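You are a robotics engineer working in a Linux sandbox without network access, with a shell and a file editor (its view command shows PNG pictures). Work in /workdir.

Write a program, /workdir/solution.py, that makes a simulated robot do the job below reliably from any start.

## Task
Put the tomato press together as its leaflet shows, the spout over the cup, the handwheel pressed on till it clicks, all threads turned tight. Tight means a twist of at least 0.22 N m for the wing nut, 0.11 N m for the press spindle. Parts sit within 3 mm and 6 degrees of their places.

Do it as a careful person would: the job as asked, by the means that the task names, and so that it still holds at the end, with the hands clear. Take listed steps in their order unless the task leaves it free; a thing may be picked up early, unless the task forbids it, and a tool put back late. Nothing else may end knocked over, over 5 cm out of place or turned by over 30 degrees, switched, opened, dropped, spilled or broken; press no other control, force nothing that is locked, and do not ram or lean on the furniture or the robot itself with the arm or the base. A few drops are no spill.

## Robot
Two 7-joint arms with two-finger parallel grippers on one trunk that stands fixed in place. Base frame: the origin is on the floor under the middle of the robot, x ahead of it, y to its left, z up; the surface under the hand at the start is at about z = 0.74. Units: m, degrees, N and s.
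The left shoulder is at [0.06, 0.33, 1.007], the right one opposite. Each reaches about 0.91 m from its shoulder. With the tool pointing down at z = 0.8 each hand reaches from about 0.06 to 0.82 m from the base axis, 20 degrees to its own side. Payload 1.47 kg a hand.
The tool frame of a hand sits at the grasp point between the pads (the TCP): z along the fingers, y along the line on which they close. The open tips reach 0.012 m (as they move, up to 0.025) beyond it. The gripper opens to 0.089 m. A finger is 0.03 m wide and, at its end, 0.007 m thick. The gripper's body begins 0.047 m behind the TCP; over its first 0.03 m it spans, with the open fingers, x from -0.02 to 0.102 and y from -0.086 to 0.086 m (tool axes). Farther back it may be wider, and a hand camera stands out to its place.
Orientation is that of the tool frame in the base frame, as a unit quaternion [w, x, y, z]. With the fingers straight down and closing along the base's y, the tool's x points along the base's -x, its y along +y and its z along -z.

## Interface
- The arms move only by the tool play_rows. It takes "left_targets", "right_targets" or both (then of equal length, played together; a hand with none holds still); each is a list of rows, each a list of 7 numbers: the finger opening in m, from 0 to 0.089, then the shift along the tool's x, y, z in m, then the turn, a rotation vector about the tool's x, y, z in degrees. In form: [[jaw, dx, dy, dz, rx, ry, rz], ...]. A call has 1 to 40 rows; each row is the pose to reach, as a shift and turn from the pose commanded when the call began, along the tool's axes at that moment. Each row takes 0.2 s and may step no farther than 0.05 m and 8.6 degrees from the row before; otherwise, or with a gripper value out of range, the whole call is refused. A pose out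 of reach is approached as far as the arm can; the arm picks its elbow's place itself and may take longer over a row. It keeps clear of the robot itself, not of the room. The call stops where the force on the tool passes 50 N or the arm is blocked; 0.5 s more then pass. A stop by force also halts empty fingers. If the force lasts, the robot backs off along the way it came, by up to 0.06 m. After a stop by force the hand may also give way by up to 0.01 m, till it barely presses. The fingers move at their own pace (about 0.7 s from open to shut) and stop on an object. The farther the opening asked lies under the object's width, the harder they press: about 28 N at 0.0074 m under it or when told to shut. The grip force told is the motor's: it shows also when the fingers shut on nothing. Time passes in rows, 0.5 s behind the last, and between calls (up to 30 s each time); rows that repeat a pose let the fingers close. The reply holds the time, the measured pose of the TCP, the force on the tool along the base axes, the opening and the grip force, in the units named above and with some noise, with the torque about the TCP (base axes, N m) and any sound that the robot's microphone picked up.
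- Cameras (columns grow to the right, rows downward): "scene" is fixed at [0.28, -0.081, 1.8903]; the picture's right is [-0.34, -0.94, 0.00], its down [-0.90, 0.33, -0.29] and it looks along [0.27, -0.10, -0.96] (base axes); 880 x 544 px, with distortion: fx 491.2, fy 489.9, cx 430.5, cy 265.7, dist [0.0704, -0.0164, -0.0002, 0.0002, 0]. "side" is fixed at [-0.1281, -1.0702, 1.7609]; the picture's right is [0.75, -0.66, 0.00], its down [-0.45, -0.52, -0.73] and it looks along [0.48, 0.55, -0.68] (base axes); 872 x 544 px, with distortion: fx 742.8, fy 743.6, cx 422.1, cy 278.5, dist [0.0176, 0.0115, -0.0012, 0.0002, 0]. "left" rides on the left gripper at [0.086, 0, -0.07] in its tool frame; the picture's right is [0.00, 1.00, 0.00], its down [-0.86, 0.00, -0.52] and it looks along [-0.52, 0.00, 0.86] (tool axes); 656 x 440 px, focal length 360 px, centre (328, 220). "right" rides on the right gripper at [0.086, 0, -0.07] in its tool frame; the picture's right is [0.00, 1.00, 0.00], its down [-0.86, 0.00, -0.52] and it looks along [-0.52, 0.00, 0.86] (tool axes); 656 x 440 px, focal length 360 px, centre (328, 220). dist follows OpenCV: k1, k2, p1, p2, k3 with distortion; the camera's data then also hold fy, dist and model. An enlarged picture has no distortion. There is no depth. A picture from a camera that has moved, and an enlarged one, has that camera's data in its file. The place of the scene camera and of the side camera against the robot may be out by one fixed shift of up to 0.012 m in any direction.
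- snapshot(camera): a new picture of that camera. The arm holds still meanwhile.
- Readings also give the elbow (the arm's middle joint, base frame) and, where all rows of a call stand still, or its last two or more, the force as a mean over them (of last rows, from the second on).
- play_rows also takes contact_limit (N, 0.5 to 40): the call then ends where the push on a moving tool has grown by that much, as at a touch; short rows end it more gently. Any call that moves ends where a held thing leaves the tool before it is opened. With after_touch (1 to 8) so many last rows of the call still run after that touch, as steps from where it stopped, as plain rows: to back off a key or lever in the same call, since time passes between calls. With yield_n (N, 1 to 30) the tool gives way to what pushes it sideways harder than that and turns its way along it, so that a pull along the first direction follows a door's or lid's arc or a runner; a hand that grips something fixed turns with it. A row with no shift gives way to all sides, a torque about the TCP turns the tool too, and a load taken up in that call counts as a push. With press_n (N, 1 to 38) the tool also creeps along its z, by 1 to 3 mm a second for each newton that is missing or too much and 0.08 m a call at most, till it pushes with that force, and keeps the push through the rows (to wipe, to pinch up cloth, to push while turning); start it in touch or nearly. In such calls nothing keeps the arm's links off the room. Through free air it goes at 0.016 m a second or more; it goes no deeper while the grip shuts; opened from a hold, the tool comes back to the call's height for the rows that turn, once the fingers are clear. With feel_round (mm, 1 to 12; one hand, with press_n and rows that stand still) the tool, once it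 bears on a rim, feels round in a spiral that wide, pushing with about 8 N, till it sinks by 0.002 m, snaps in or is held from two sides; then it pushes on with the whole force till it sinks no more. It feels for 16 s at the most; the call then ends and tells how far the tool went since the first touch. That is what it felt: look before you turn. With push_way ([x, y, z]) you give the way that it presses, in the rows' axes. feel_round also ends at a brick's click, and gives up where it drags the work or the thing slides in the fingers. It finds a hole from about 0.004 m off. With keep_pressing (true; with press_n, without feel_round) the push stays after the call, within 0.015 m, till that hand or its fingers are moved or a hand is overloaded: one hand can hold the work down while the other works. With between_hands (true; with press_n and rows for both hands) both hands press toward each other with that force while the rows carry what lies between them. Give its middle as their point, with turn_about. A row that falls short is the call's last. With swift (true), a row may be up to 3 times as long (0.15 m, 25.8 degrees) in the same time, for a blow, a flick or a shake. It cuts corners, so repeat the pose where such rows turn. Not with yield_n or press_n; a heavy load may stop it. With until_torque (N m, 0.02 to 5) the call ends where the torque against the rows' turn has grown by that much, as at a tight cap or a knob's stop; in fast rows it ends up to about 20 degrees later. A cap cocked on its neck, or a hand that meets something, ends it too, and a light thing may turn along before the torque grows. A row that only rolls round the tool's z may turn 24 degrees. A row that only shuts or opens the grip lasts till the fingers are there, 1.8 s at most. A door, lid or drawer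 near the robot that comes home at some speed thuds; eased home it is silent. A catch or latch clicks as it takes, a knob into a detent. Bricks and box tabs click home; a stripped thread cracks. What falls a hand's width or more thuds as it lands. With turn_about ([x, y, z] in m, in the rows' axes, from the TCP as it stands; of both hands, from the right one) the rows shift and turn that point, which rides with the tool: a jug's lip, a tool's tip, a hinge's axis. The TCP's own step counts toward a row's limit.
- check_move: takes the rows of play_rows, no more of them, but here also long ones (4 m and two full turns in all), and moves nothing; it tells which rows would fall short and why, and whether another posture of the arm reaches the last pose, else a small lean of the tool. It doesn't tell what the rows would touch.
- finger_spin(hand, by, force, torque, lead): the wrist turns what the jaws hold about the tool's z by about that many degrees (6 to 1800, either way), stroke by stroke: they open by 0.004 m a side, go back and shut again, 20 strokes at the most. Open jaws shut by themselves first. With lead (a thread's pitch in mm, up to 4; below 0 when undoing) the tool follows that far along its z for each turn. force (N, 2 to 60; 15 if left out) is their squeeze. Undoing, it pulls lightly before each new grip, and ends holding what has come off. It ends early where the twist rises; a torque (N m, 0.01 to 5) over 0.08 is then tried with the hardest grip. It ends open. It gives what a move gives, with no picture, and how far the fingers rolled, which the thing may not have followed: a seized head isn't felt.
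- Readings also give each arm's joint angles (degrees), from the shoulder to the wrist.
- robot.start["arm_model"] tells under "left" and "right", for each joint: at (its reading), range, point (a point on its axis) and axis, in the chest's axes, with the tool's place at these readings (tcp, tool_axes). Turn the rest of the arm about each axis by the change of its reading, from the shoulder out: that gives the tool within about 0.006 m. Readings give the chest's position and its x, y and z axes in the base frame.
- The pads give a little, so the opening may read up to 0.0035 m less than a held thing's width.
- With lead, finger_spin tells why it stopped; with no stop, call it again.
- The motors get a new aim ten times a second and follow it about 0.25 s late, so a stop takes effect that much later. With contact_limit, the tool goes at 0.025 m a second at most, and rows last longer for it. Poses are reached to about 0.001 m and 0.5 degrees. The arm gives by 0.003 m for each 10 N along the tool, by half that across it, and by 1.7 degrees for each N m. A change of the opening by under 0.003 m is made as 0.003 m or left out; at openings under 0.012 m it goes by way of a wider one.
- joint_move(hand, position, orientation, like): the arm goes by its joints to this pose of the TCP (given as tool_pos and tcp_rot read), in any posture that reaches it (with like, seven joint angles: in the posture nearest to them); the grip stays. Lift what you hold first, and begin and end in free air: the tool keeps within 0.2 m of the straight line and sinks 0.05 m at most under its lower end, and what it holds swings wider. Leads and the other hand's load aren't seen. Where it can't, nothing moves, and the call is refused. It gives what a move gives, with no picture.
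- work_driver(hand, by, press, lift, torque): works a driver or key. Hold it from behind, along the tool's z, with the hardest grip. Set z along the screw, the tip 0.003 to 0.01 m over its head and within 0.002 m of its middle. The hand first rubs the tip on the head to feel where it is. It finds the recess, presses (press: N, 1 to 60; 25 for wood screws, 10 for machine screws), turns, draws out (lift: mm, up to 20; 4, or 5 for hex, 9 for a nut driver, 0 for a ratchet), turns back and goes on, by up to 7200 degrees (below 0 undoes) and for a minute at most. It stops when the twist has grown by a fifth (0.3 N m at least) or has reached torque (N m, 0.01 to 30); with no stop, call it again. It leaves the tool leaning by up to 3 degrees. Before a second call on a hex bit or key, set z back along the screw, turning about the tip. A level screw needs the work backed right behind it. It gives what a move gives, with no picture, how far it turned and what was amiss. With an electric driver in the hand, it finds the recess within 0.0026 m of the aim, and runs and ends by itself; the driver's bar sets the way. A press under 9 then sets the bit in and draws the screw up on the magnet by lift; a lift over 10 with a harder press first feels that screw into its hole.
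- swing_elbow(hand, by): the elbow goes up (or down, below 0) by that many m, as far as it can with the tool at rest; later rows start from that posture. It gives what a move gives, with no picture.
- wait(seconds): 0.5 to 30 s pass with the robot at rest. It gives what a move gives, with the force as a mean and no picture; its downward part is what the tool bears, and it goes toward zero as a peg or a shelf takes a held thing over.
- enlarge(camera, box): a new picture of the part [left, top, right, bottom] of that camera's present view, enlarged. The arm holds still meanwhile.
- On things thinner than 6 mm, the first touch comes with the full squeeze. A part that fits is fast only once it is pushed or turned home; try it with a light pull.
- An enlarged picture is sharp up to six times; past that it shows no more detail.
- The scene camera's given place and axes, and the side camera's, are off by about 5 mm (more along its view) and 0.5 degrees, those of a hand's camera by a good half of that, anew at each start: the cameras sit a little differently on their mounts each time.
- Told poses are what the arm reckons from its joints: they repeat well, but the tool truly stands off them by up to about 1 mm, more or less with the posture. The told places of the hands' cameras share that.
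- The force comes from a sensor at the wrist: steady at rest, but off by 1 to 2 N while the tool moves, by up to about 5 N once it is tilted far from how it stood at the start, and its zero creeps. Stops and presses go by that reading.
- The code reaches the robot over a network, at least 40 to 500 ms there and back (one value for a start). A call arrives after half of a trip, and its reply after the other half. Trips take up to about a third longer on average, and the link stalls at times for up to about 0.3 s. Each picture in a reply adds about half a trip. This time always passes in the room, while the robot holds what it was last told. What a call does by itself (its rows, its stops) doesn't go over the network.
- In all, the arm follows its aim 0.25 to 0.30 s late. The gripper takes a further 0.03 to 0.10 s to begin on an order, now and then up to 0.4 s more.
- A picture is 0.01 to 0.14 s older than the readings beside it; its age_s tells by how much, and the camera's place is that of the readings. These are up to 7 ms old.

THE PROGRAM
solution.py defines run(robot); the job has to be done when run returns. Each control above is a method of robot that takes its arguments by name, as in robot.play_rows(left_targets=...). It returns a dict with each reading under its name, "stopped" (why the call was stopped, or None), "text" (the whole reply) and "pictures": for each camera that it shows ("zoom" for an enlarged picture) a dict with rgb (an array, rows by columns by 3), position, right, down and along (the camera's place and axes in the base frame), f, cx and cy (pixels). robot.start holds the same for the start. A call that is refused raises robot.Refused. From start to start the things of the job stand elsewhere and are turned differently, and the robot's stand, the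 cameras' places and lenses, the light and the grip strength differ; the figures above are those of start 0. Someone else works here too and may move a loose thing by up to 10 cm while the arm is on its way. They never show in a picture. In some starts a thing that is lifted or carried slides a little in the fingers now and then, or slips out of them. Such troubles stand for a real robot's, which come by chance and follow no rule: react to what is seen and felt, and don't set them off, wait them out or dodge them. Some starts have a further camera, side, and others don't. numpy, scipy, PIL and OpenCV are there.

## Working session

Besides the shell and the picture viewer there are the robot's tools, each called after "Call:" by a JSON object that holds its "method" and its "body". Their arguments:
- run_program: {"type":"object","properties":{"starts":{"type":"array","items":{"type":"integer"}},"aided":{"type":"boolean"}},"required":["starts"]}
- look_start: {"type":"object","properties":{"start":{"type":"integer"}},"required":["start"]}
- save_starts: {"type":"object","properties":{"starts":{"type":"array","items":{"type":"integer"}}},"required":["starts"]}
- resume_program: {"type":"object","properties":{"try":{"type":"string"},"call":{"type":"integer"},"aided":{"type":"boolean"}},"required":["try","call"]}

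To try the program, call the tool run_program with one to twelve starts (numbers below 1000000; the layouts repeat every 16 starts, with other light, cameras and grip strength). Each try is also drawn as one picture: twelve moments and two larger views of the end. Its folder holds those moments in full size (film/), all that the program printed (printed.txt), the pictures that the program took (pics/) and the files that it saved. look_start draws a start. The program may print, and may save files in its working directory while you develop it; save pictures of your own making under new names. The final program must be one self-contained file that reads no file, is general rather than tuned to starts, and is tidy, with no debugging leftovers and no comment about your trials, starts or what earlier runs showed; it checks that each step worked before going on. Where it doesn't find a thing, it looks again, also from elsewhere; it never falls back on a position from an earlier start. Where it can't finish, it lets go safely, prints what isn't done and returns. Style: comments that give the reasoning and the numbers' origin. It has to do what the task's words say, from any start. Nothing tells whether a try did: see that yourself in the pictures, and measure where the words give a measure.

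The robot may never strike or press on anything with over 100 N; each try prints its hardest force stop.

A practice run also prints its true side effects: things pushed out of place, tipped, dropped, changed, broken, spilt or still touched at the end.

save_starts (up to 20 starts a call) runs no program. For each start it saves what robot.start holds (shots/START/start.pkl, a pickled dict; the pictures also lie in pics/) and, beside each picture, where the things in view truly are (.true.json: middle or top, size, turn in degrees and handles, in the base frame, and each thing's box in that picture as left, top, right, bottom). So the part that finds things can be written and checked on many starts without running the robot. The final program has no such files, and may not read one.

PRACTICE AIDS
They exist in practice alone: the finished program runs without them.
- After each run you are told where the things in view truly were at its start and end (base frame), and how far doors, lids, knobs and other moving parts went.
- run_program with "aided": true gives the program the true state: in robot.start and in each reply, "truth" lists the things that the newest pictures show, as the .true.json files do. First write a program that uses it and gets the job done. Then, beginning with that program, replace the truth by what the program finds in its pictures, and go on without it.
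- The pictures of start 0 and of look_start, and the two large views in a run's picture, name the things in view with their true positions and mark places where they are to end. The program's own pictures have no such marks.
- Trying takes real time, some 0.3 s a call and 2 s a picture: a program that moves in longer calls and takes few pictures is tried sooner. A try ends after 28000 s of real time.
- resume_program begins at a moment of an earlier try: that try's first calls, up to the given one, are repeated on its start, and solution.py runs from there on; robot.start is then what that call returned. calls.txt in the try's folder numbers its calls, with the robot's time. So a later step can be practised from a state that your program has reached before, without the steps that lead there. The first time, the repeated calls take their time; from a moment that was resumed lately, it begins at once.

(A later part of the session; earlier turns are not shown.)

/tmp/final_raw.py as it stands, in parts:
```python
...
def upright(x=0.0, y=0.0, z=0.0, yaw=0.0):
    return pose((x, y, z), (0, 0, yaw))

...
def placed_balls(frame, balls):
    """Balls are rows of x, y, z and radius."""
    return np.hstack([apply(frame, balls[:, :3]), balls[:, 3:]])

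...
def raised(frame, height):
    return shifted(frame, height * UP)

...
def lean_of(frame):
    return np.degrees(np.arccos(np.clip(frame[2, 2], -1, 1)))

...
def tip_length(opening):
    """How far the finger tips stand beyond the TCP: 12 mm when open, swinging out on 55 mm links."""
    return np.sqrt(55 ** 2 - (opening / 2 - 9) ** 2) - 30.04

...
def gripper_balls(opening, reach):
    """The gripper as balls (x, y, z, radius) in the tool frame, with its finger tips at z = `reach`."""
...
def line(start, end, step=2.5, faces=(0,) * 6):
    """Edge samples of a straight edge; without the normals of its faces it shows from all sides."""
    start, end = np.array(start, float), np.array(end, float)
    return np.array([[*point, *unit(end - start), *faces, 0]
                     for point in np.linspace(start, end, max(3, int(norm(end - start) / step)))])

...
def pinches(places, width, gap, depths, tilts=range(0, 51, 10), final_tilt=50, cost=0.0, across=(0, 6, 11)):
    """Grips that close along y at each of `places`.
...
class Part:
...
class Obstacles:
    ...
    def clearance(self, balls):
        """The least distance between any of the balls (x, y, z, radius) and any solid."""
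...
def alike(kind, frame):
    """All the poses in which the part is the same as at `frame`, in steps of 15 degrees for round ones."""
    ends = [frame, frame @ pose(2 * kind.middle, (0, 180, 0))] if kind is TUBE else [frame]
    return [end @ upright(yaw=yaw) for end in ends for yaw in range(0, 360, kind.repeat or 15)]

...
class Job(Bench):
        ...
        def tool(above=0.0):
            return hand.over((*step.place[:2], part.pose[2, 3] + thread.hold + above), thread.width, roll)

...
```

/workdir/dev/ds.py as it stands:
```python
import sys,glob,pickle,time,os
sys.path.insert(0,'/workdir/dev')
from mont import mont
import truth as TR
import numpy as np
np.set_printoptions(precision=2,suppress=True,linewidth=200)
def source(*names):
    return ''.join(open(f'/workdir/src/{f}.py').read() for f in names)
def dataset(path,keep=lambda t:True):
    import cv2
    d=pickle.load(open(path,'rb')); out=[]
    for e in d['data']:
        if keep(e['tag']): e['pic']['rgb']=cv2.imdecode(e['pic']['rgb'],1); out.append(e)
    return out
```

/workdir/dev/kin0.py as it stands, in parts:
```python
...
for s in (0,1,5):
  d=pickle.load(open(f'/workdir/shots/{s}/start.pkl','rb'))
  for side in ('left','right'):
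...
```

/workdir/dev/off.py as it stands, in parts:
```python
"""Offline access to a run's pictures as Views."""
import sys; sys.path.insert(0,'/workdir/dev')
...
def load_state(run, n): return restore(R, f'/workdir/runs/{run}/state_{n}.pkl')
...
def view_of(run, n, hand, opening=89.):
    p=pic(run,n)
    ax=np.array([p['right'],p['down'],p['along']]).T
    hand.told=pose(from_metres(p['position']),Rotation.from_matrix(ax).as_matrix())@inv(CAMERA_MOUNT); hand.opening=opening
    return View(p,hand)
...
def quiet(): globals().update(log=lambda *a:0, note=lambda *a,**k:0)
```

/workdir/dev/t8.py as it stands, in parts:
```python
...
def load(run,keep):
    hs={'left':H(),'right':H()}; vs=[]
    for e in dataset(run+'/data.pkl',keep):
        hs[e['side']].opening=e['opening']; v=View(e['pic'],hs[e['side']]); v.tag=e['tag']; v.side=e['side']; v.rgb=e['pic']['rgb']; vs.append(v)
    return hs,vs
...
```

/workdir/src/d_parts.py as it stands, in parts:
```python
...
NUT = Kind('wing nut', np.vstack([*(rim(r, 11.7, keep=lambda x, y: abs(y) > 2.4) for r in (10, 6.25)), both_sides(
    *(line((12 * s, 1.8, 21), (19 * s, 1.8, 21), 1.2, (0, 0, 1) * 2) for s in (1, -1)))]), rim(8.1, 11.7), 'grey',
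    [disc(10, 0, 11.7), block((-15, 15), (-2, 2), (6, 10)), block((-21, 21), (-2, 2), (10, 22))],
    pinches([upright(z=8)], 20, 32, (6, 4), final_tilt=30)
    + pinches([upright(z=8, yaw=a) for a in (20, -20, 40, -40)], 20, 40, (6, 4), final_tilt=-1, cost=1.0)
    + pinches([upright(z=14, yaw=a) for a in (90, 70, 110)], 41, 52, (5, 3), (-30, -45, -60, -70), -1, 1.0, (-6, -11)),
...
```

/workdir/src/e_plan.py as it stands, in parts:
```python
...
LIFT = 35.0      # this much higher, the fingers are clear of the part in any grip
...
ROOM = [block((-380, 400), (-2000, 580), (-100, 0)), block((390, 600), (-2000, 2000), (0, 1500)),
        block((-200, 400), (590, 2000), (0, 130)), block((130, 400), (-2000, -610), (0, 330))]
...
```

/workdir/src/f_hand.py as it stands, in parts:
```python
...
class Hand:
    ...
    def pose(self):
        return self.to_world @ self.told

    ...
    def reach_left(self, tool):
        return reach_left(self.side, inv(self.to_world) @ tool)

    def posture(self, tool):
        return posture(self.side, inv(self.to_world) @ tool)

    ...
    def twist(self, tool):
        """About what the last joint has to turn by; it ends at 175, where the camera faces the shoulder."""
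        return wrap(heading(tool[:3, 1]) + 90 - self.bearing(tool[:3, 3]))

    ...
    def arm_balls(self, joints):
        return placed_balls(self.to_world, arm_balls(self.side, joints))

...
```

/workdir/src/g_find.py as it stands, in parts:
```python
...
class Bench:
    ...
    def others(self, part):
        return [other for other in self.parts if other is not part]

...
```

View /workdir/pics/m.png

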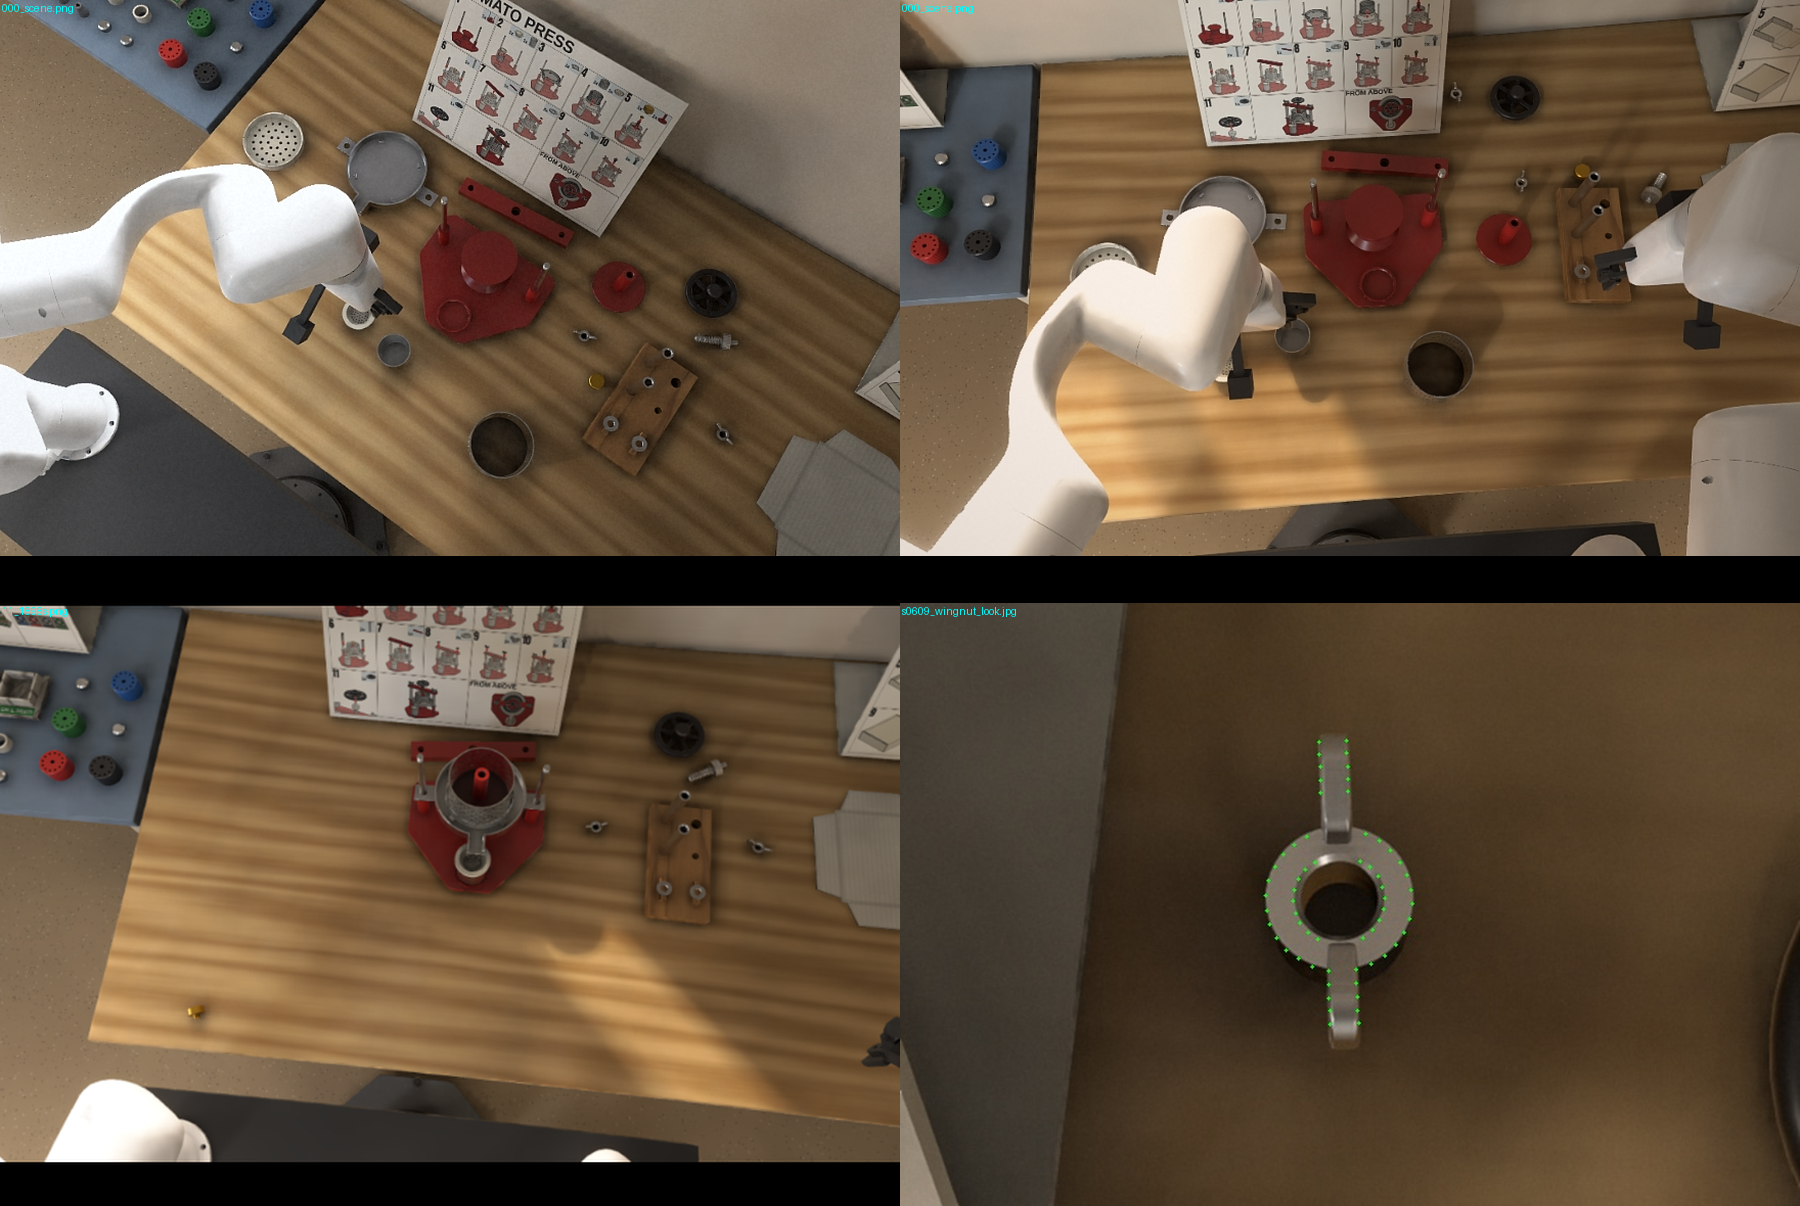

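```bash
cd /workdir/dev; cat > q.py <<'EOF'
from off import *
quiet()
job,st=load_state('030_start95','t609')
part=[p for p in job.parts if p.kind is NUT and p.pose[0,3]>200][0]; obs=Obstacles(job.others(part)); h=job.hands[1]
for a,gap in ((-15,34),(-20,34),(-25,36),(-30,36),(-35,38),(-40,40)):
 for g in pinches([upright(z=8,yaw=s*a) for s in (1,-1)],20,gap,(4,),(45,50,55,60,65,70),across=(11,13)):
  for f in alike(NUT,part.pose):
    t=f@g.tool; s=min(h.reach_left(t),h.reach_left(raised(t,LIFT)))
    if s>2 and 0<h.twist(t)<150:
        b=placed_balls(t,gripper_balls(g.gap,tip_length(g.width))); q=h.posture(t); tb=Obstacles([],ROOM).clearance(b)
        if tb>0.5: print(a,'tilt %.0f'%(180-lean_of(t)),'slack %.0f'%s,'twist %.0f'%h.twist(t),g.tool[:3,3].round(),'table %.1f self %.1f others %.1f'%(tb,Obstacles([Part(NUT,f)]).clearance(b),obs.clearance(b)),'arm',None if q is None else (round(obs.clearance(h.arm_balls(q))),q.round()))
# table outline
ims=[]
for s in (0,1,3,10,12,14):
    st=pickle.load(open(f'/workdir/shots/{s}/start.pkl','rb')); p=st['pictures']['scene']
    R=np.array([p['right'],p['down'],p['along']]); c=np.array(p['position'])
    X,Y=np.meshgrid(np.arange(1.15,0.05,-0.004),np.arange(1.1,-1.3,-0.004),indexing='ij')
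    P=(np.stack([X,Y,0*X+0.74],-1)-c)@R.T
    K=np.array([[p['f'],0,p['cx']],[0,p.get('fy',p['f']),p['cy']],[0,0,1]])
    uv,_=cv2.projectPoints(P.reshape(-1,3),np.zeros(3),np.zeros(3),K,np.array(p.get('dist',[0]*5),float)); uv=uv.reshape(X.shape+(2,)).astype(np.float32)
    im=cv2.remap(p['rgb'][...,::-1].copy(),uv,None,1)
    for x in np.arange(0.2,1.1,0.2): cv2.line(im,(0,int((1.15-x)/.004)),(600,int((1.15-x)/.004)),(0,255,0),1); cv2.putText(im,'%.1f'%x,(0,int((1.15-x)/.004)),0,.4,(255,255,0))
    for y in np.arange(-1,1.1,0.5): cv2.line(im,(int((1.1-y)/.004),0),(int((1.1-y)/.004),300),(0,255,0),1); cv2.putText(im,'%.1f'%y,(int((1.1-y)/.004),10),0,.4,(255,255,0))
    cv2.putText(im,str(s),(560,260),0,.7,(0,0,255),2); ims.append(im)
cv2.imwrite('/workdir/pics/m.png',cv2.resize(np.vstack([np.hstack(ims[i:i+2]) for i in (0,2,4)]),None,fx=1.4,fy=1.4))
EOF
python3 q.py
```

```text
-15 tilt 45 slack 9 twist 17 [-7. -2. 31.] table 2.8 self 7.0 others -6.7 arm (63, array([ -4.,  80.,  18.,  42.,   9.,  18., -36.]))
-15 tilt 45 slack 8 twist 17 [-5. -1. 32.] table 4.2 self 7.1 others -7.3 arm (62, array([ -3.,  80.,  17.,  41.,   9.,  19., -36.]))
-15 tilt 50 slack 17 twist 17 [-9. -2. 30.] table 2.8 self 7.0 others -5.1 arm (59, array([ -7.,  79.,  25.,  49.,   9.,   9., -42.]))
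-15 tilt 50 slack 16 twist 17 [-7. -2. 31.] table 4.3 self 7.1 others -5.6 arm (60, array([ -7.,  79.,  24.,  48.,   9.,   9., -42.]))
-15 tilt 55 slack 22 twist 17 [-10.  -3.  29.] table 2.8 self 7.0 others -3.5 arm (45, array([-12.,  80.,  33.,  53.,   6.,   1., -48.]))
-15 tilt 55 slack 22 twist 17 [-9. -3. 31.] table 4.5 self 7.1 others -3.9 arm (46, array([-11.,  80.,  33.,  53.,   7.,   2., -48.]))
-15 tilt 60 slack 26 twist 17 [-12.  -3.  28.] table 2.9 self 7.0 others -1.7 arm (34, array([-16.,  84.,  43.,  56.,  -0.,  -4., -52.]))
-15 tilt 60 slack 26 twist 17 [-11.  -3.  30.] table 4.6 self 7.1 others -2.1 arm (34, array([-16.,  84.,  43.,  55.,   0.,  -4., -52.]))
-15 tilt 65 slack 28 twist 17 [-14.  -4.  27.] table 3.0 self 7.1 others -0.2 arm (27, array([-20.,  90.,  53.,  57.,  -8.,  -9., -56.]))
-15 tilt 65 slack 28 twist 17 [-13.  -3.  29.] table 4.8 self 7.1 others -0.4 arm (28, array([-20.,  90.,  53.,  57.,  -7.,  -9., -56.]))
-15 tilt 70 slack 29 twist 17 [-15.  -4.  27.] table 2.0 self 7.2 others 1.1 arm (20, array([-23.,  96.,  64.,  57., -15., -11., -62.]))
-20 tilt 45 slack 5 twist 22 [-7. -2. 31.] table 2.8 self 7.0 others -3.1 arm (68, array([ -5.,  82.,  21.,  37.,  10.,  23., -44.]))
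-20 tilt 45 slack 4 twist 22 [-5. -2. 32.] table 4.2 self 7.1 others -3.7 arm (70, array([ -4.,  83.,  20.,  35.,  11.,  24., -44.]))
-20 tilt 50 slack 13 twist 22 [-8. -3. 30.] table 2.8 self 7.0 others -1.0 arm (58, array([ -8.,  80.,  27.,  46.,  13.,  14., -52.]))
-20 tilt 50 slack 12 twist 22 [-7. -3. 31.] table 4.3 self 7.1 others -1.6 arm (59, array([ -8.,  80.,  27.,  45.,  13.,  15., -52.]))
-20 tilt 55 slack 19 twist 22 [-10.  -4.  29.] table 2.8 self 7.0 others 1.2 arm (47, array([-13.,  81.,  36.,  50.,  13.,   7., -60.]))
-20 tilt 55 slack 18 twist 22 [-9. -3. 31.] table 4.5 self 7.1 others 0.6 arm (48, array([-12.,  81.,  36.,  50.,  13.,   8., -60.]))
-20 tilt 60 slack 23 twist 22 [-12.  -4.  28.] table 2.9 self 7.0 others 3.2 arm (39, array([-17.,  85.,  47.,  53.,  10.,   2., -68.]))
-20 tilt 60 slack 23 twist 22 [-11.  -4.  30.] table 4.6 self 7.1 others 2.8 arm (40, array([-17.,  85.,  47.,  53.,  11.,   2., -68.]))
-20 tilt 65 slack 26 twist 23 [-13.  -5.  27.] table 3.0 self 7.1 others 4.8 arm (33, array([-22.,  90.,  59.,  56.,   4.,  -2., -74.]))
-20 tilt 65 slack 26 twist 23 [-13.  -5.  29.] table 4.8 self 7.1 others 4.4 arm (34, array([-22.,  90.,  58.,  55.,   4.,  -2., -74.]))
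-20 tilt 70 slack 28 twist 23 [-14.  -5.  27.] table 2.0 self 7.2 others 5.2 arm (31, array([-25.,  97.,  70.,  57.,  -1.,  -4., -82.]))
-25 tilt 50 slack 8 twist 27 [-8. -4. 30.] table 2.8 self 7.4 others 1.3 arm (54, array([ -8.,  82.,  28.,  40.,  17.,  21., -60.]))
-25 tilt 50 slack 7 twist 27 [-7. -3. 31.] table 4.3 self 7.6 others 0.6 arm (56, array([ -8.,  83.,  27.,  39.,  18.,  22., -60.]))
-25 tilt 55 slack 14 twist 28 [-10.  -5.  29.] table 2.8 self 7.3 others 2.2 arm (48, array([-13.,  83.,  37.,  46.,  17.,  14., -68.]))
-25 tilt 55 slack 13 twist 27 [-9. -4. 31.] table 4.5 self 7.4 others 1.6 arm (50, array([-13.,  83.,  37.,  46.,  17.,  15., -68.]))
-25 tilt 60 slack 18 twist 28 [-11.  -5.  28.] table 2.9 self 7.3 others 3.1 arm (42, array([-17.,  85.,  47.,  50.,  18.,   9., -78.]))
-25 tilt 60 slack 18 twist 28 [-11.  -5.  30.] table 4.6 self 7.3 others 2.5 arm (43, array([-17.,  85.,  46.,  49.,  19.,  10., -78.]))
-25 tilt 65 slack 22 twist 28 [-13.  -6.  27.] table 3.0 self 7.4 others 4.1 arm (38, array([-21.,  89.,  57.,  52.,  18.,   6., -88.]))
-25 tilt 65 slack 21 twist 28 [-12.  -6.  29.] table 4.8 self 7.3 others 3.6 arm (39, array([-21.,  89.,  56.,  52.,  19.,   6., -88.]))
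-25 tilt 70 slack 23 twist 28 [-14.  -6.  27.] table 2.0 self 7.4 others 4.7 arm (31, array([-24.,  94.,  67.,  53.,  18.,   4., -98.]))
-30 tilt 55 slack 7 twist 33 [-9. -5. 29.] table 2.8 self 5.8 others 2.2 arm (41, array([-11.,  85.,  35.,  39.,  22.,  23., -74.]))
-30 tilt 55 slack 7 twist 33 [-8. -5. 31.] table 4.5 self 5.8 others 1.5 arm (43, array([-11.,  85.,  34.,  38.,  23.,  23., -74.]))
-30 tilt 60 slack 12 twist 33 [-11.  -6.  28.] table 2.9 self 6.0 others 3.2 arm (40, array([-15.,  85.,  43.,  44.,  25.,  18., -84.]))
-30 tilt 60 slack 11 twist 33 [-10.  -6.  30.] table 4.6 self 5.8 others 2.6 arm (42, array([-15.,  85.,  42.,  43.,  26.,  19., -84.]))
-30 tilt 65 slack 15 twist 33 [-12.  -7.  27.] table 3.0 self 5.8 others 4.3 arm (35, array([-19.,  88.,  51.,  46.,  27.,  16., -94.]))
-30 tilt 65 slack 15 twist 33 [-12.  -7.  29.] table 4.8 self 5.9 others 3.8 arm (37, array([-19.,  88.,  51.,  46.,  28.,  16., -94.]))
-30 tilt 70 slack 16 twist 33 [-13.  -8.  27.] table 2.0 self 5.8 others 5.1 arm (28, array([ -22.,   91.,   59.,   47.,   30.,   15., -104.]))
-35 tilt 60 slack 3 twist 38 [-10.  -7.  28.] table 2.9 self 5.4 others 2.8 arm (26, array([-12.,  89.,  37.,  32.,  30.,  30., -86.]))
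-35 tilt 60 slack 3 twist 38 [-10.  -7.  30.] table 4.6 self 5.6 others 2.1 arm (28, array([-11.,  89.,  36.,  31.,  31.,  31., -86.]))
-35 tilt 65 slack 6 twist 38 [-12.  -8.  27.] table 3.0 self 5.3 others 4.0 arm (25, array([-14.,  89.,  42.,  36.,  35.,  28., -96.]))
-35 tilt 65 slack 6 twist 38 [-11.  -8.  29.] table 4.8 self 5.3 others 3.5 arm (24, array([-15.,  89.,  46.,  36.,  30.,  27., -94.]))
-35 tilt 70 slack 7 twist 38 [-12.  -9.  27.] table 2.0 self 5.4 others 4.9 arm (21, array([ -17.,   91.,   49.,   38.,   37.,   27., -104.]))
```

View /workdir/pics/m.png

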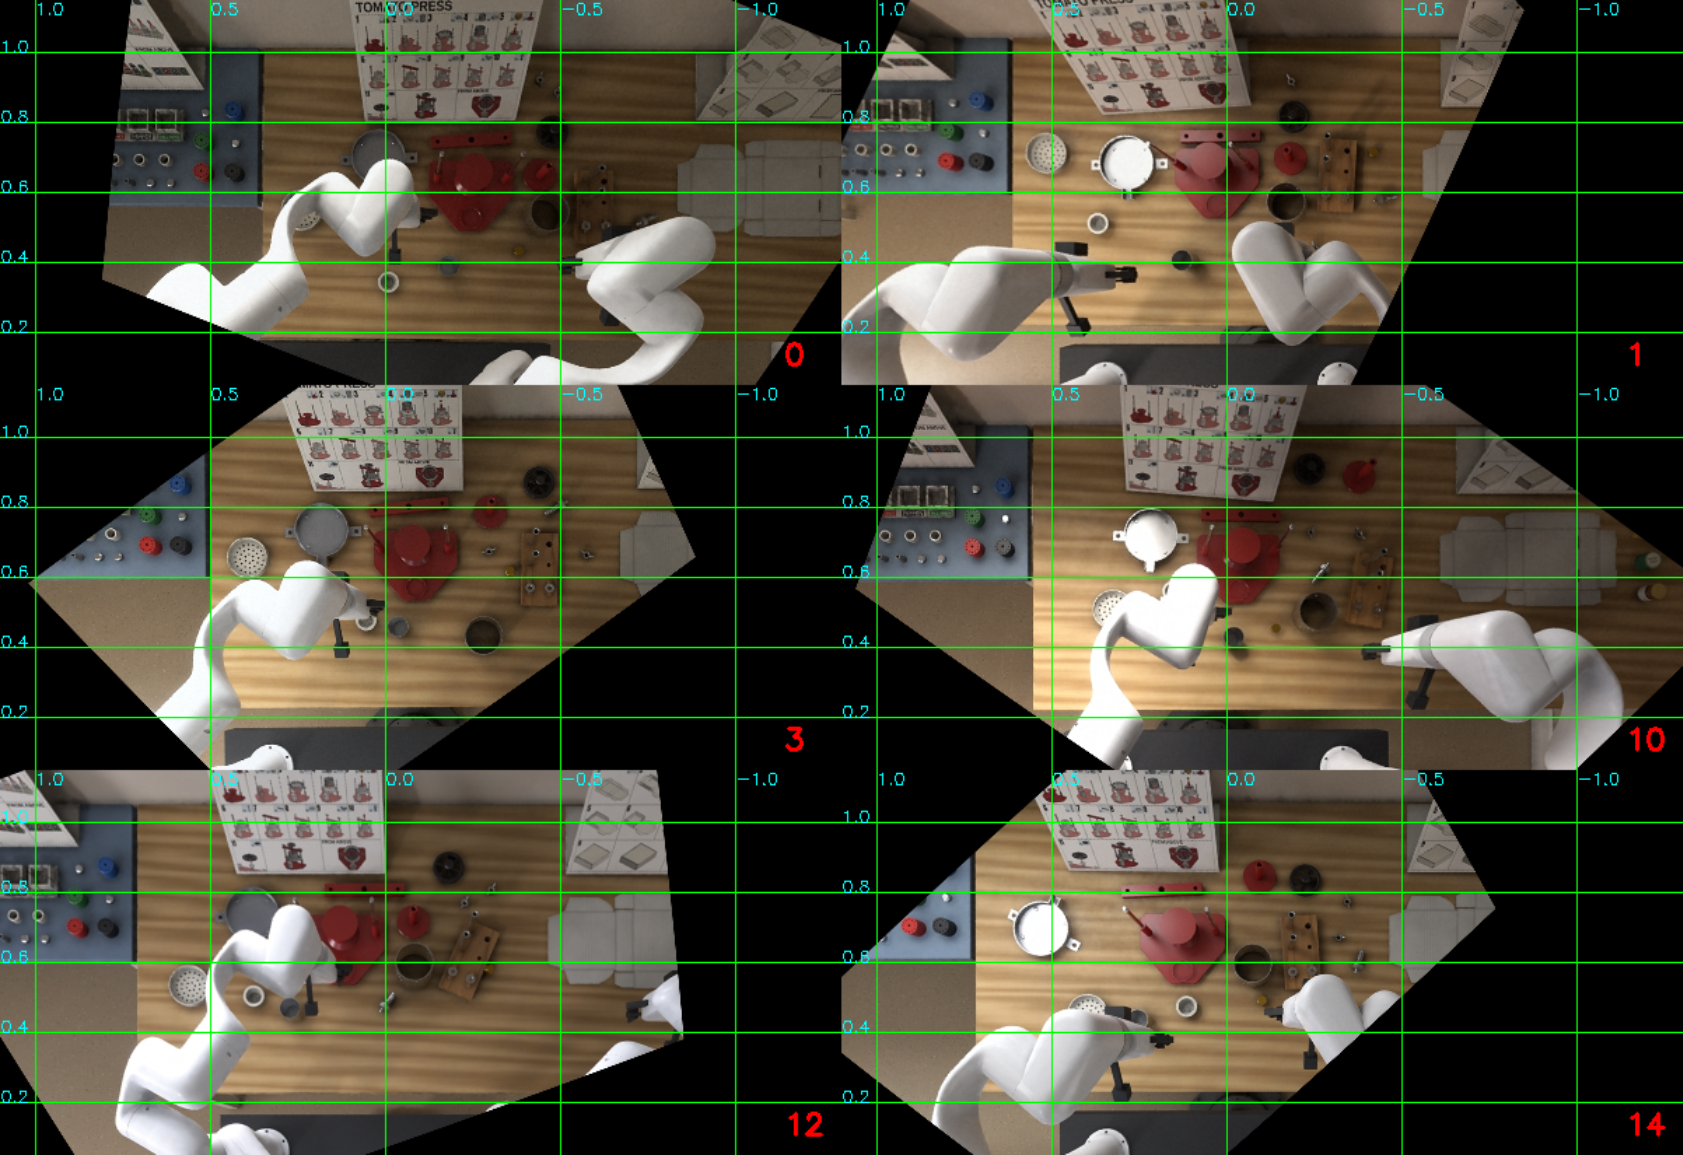

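```bash
cd /workdir; ls; wc -l src/*
```

```text
dev
pics
runs
shots
solution.py
src
start0
tab.py
tab.txt
     9 src/0_head.py
    91 src/a_math.py
    97 src/b_arm.py
   206 src/c_vision.py
   244 src/d_parts.py
   195 src/e_plan.py
   286 src/f_hand.py
   290 src/g_find.py
   414 src/h_job.py
  1832 total
```

```bash
cd /workdir; cat src/0_head.py src/a_math.py src/b_arm.py
```

```text
"""Put the tomato press together as its leaflet shows, with two arms and their hand cameras.

The base of the press is fixed, so it is found first and serves as the frame for everything else,
and as the target on which each hand's camera is calibrated. An overview then finds the loose parts.
Each step measures its part from close by, plans a hand and a grip, checks the part in the fingers,
lowers it by feel and looks whether it sits. Threads are tightened by the measured torque and the
handwheel is pressed till it is heard to snap. After any trouble the hands are freed, the part is
looked for again and the step is repeated.
"""
import contextlib
import functools
import itertools
from dataclasses import dataclass, field

import cv2
import numpy as np
from scipy.spatial.transform import Rotation

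# ---------------------------------------------------------------------------------------------
# Poses. All lengths are in mm and all angles in degrees. The frame is the robot's base frame
# raised to the table's nominal height, so z is the height over the table. A pose is a 4x4 matrix.
# ---------------------------------------------------------------------------------------------
TABLE_Z = 740.0
UP = np.array([0.0, 0.0, 1.0])


def from_metres(point):
    return np.asarray(point, float) * 1000 - TABLE_Z * UP


def pose(position=(0, 0, 0), turn=(0, 0, 0)):
    """A pose from a position and a rotation vector or matrix."""
    result = np.eye(4)
    result[:3, 3] = position
    result[:3, :3] = turn if np.ndim(turn) == 2 else Rotation.from_rotvec(turn, degrees=True).as_matrix()
    return result


def upright(x=0.0, y=0.0, z=0.0, yaw=0.0):
    return pose((x, y, z), (0, 0, yaw))


def inv(frame):
    return np.linalg.inv(frame)


def apply(frame, points):
    return np.asarray(points, float) @ frame[:3, :3].T + frame[:3, 3]


def placed_balls(frame, balls):
    """Balls are rows of x, y, z and radius."""
    return np.hstack([apply(frame, balls[:, :3]), balls[:, 3:]])


def shifted(frame, shift):
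    return pose(shift) @ frame


def raised(frame, height):
    return shifted(frame, height * UP)


def turn_vector(matrix):
    return Rotation.from_matrix(matrix[:3, :3]).as_rotvec(degrees=True)


def norm(vectors):
    return np.linalg.norm(vectors, axis=-1)


def unit(vectors):
    return vectors / (norm(vectors)[..., None] + 1e-12)


def heading(vector):
    return np.degrees(np.arctan2(vector[1], vector[0]))


def direction(angle):
    return np.array([np.cos(np.radians(angle)), np.sin(np.radians(angle)), 0.0])


def wrap(angle):
    return (angle + 180) % 360 - 180


def yaw_of(frame):
    return heading(frame[:3, 0])


def lean_of(frame):
    return np.degrees(np.arccos(np.clip(frame[2, 2], -1, 1)))


def tool_turn(yaw, tilt=0.0):
    """Fingers down with the camera on the side `yaw`, then tipped toward that side by `tilt`."""
    return upright(yaw=yaw) @ pose(turn=(0, -tilt, 0)) @ pose(turn=(180, 0, 0))


# ---------------------------------------------------------------------------------------------
# The arm. Link lengths and joint ranges are those of robot.start["arm_model"]; the left arm's
# readings count the odd joints the other way round.
# ---------------------------------------------------------------------------------------------
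SHOULDERS = {'left': np.array([60.0, 330, 267]), 'right': np.array([60.0, -330, 267])}
JOINT_SIGNS = {'left': np.array([-1, 1, -1, 1, -1, 1, -1]), 'right': np.ones(7)}
JOINT_LOW = np.array([-173, -114, -173, -1, -173, -93, -173])
JOINT_HIGH = np.array([173, 116, 173, 179, 173, 176, 173])
UPPER_ARM, FOREARM = np.array([52.5, 0, 293]), np.array([-77.5, 0, 342.5])
WRIST_TO_TCP = np.array([-76, 0, 246.8])
TOOL_FLIP = np.diag([-1.0, -1, 1])


def about(axis, radians):
    radians = np.asarray(radians)
    return Rotation.from_rotvec(radians[..., None] * np.eye(3)['xyz'.index(axis)]).as_matrix()


def forward(side, joints):
    """The poses of the forearm, at the elbow, and of the wrist for these joint readings."""
    q = np.radians(joints * JOINT_SIGNS[side])
    upper = about('z', q[0]) @ about('y', q[1]) @ about('z', q[2])
    lower = pose(SHOULDERS[side] + upper @ UPPER_ARM, upper @ about('y', q[3]))
    fork = lower @ pose(FOREARM, about('z', q[4]))
    return lower, fork, fork @ pose(turn=about('y', q[5]))


def reach_left(side, tool):
    """By how much the arm could stretch farther at this pose. The wrist can circle the tool's axis."""
    span = tool[:3, 3] - WRIST_TO_TCP[2] * tool[:3, 2] - SHOULDERS[side]
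    axial = span @ tool[:3, 2]
    radial = norm(span - axial * tool[:3, 2]) + WRIST_TO_TCP[0]
    return norm(UPPER_ARM) + norm(FOREARM) - np.hypot(axial, radial)


def posture(side, tool):
    """Joint readings for the pose with the elbow as nearly on top as may be, or None.

    For each value of the last joint the wrist's place is known, and the rest follows in closed form."""
    q7 = np.radians(np.arange(-172, 173, 2.0))
    last = tool[:3, :3] @ TOOL_FLIP @ about('z', -q7)
    span = tool[:3, 3] - last @ WRIST_TO_TCP - SHOULDERS[side]
    bend = (norm(span) ** 2 - norm(UPPER_ARM) ** 2 - norm(FOREARM) ** 2) / (2 * norm(UPPER_ARM) * norm(FOREARM))
    q4 = np.arccos(np.clip(bend, -1, 1)) + np.arctan2(*UPPER_ARM[::2]) - np.arctan2(*FOREARM[::2])
    in_lower, in_last = about('y', -q4) @ UPPER_ARM + FOREARM, np.einsum('nji,nj->ni', last, span)
    sine = -in_last[:, 1] / in_lower[:, 0]
    q5 = np.arcsin(np.clip(sine, -1, 1))
    q6 = np.arctan2(in_lower[:, 0] * np.cos(q5), in_lower[:, 2]) - np.arctan2(in_last[:, 0], in_last[:, 2])
    upper = last @ about('y', -q6) @ about('z', -q5) @ about('y', -q4)
    options = []
    for sign in (1, -1):
        q1 = np.arctan2(sign * upper[:, 1, 2], sign * upper[:, 0, 2])
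        q2 = sign * np.arccos(np.clip(upper[:, 2, 2], -1, 1))
        q3 = np.arctan2(sign * upper[:, 2, 1], -sign * upper[:, 2, 0])
        joints = wrap(np.degrees(np.stack([q1, q2, q3, q4, q5, q6, q7], 1))) * JOINT_SIGNS[side]
        options.extend(joints[(bend < 1) & (abs(sine) < 1) & ((joints > JOINT_LOW) & (joints < JOINT_HIGH)).all(1)])
    if not options:
        return None
    options = np.array(options)
    twist = ((options[:, [0, 2, 4]] / (120, 60, 60)) ** 2).sum(1) + (np.maximum(abs(options[:, 6]) - 140, 0) / 30) ** 2
    return options[twist.argmin()] if twist.min() < 4 else None


def tip_length(opening):
    """How far the finger tips stand beyond the TCP: 12 mm when open, swinging out on 55 mm links."""
    return np.sqrt(55 ** 2 - (opening / 2 - 9) ** 2) - 30.04


@functools.cache
def gripper_balls(opening, reach):
    """The gripper as balls (x, y, z, radius) in the tool frame, with its finger tips at z = `reach`."""
    pad, balls = opening / 2, []
    for side in (1, -1):
        # The finger is a plate of 30 x 40 x 7 mm with a rib on its back; thin links lead to the knuckle.
        for behind, x in itertools.product((1, 8, 16, 24, 32, 39), (-14, -7, 0, 7, 14)):
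            back = 11 if abs(x) < 8 and behind > 1 else 6
            balls += [(x, side * (pad + y), reach - behind, 1) for y in (1, back)]
        balls += [(0, side * (pad + y), reach - behind, 8) for y, behind in ((8, 44), (10, 56), (18, 50))]
        balls += [(x, side * (pad + y), reach - behind, 9.5) for y, behind in ((26, 57), (34, 66), (35, 78), (20, 86))
                  for x in (-5, 5)]
    for z, x, y in itertools.product((-57, -75, -95, -115, -135), (-1, 1), range(-40, 41, 16)):
        balls.append((x * (13 - (z + 57) * 0.18), y, z, 10))
    balls += [(-41, 0, z, 18) for z in (-107, -91)]                        # the box opposite the camera
    balls += [(87, 0, -78, 21), (70, 0, -95, 9), (58, 0, -103, 9), (46, 0, -111, 9)]  # the camera and its stalk
    balls += [(0, 0, z, 44) for z in range(-160, -270, -25)]               # flange and wrist housing
    return np.array(balls, float)


def arm_balls(side, joints):
    """Forearm and wrist as balls. The forearm's last link bows out to the arm's own side to carry the wrist."""
    lower, fork, wrist = forward(side, joints)
    bow = np.array([(0, 0, -160, 44), (0, 22, -120, 44), (0, 45, -80, 42), (0, 58, -40, 42), (0, 58, 0, 42), (0, 25, 0, 42)])
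    return np.vstack([placed_balls(lower, np.array([(0, 0, 0, 70), *((FOREARM[0], 0, z, 50) for z in range(0, 161, 40))])),
                      placed_balls(fork, bow * (1, 1 if side == 'left' else -1, 1, 1)),
                      placed_balls(wrist, np.array([(x, 0, 0, 46) for x in (0, -38, WRIST_TO_TCP[0])]))])
```

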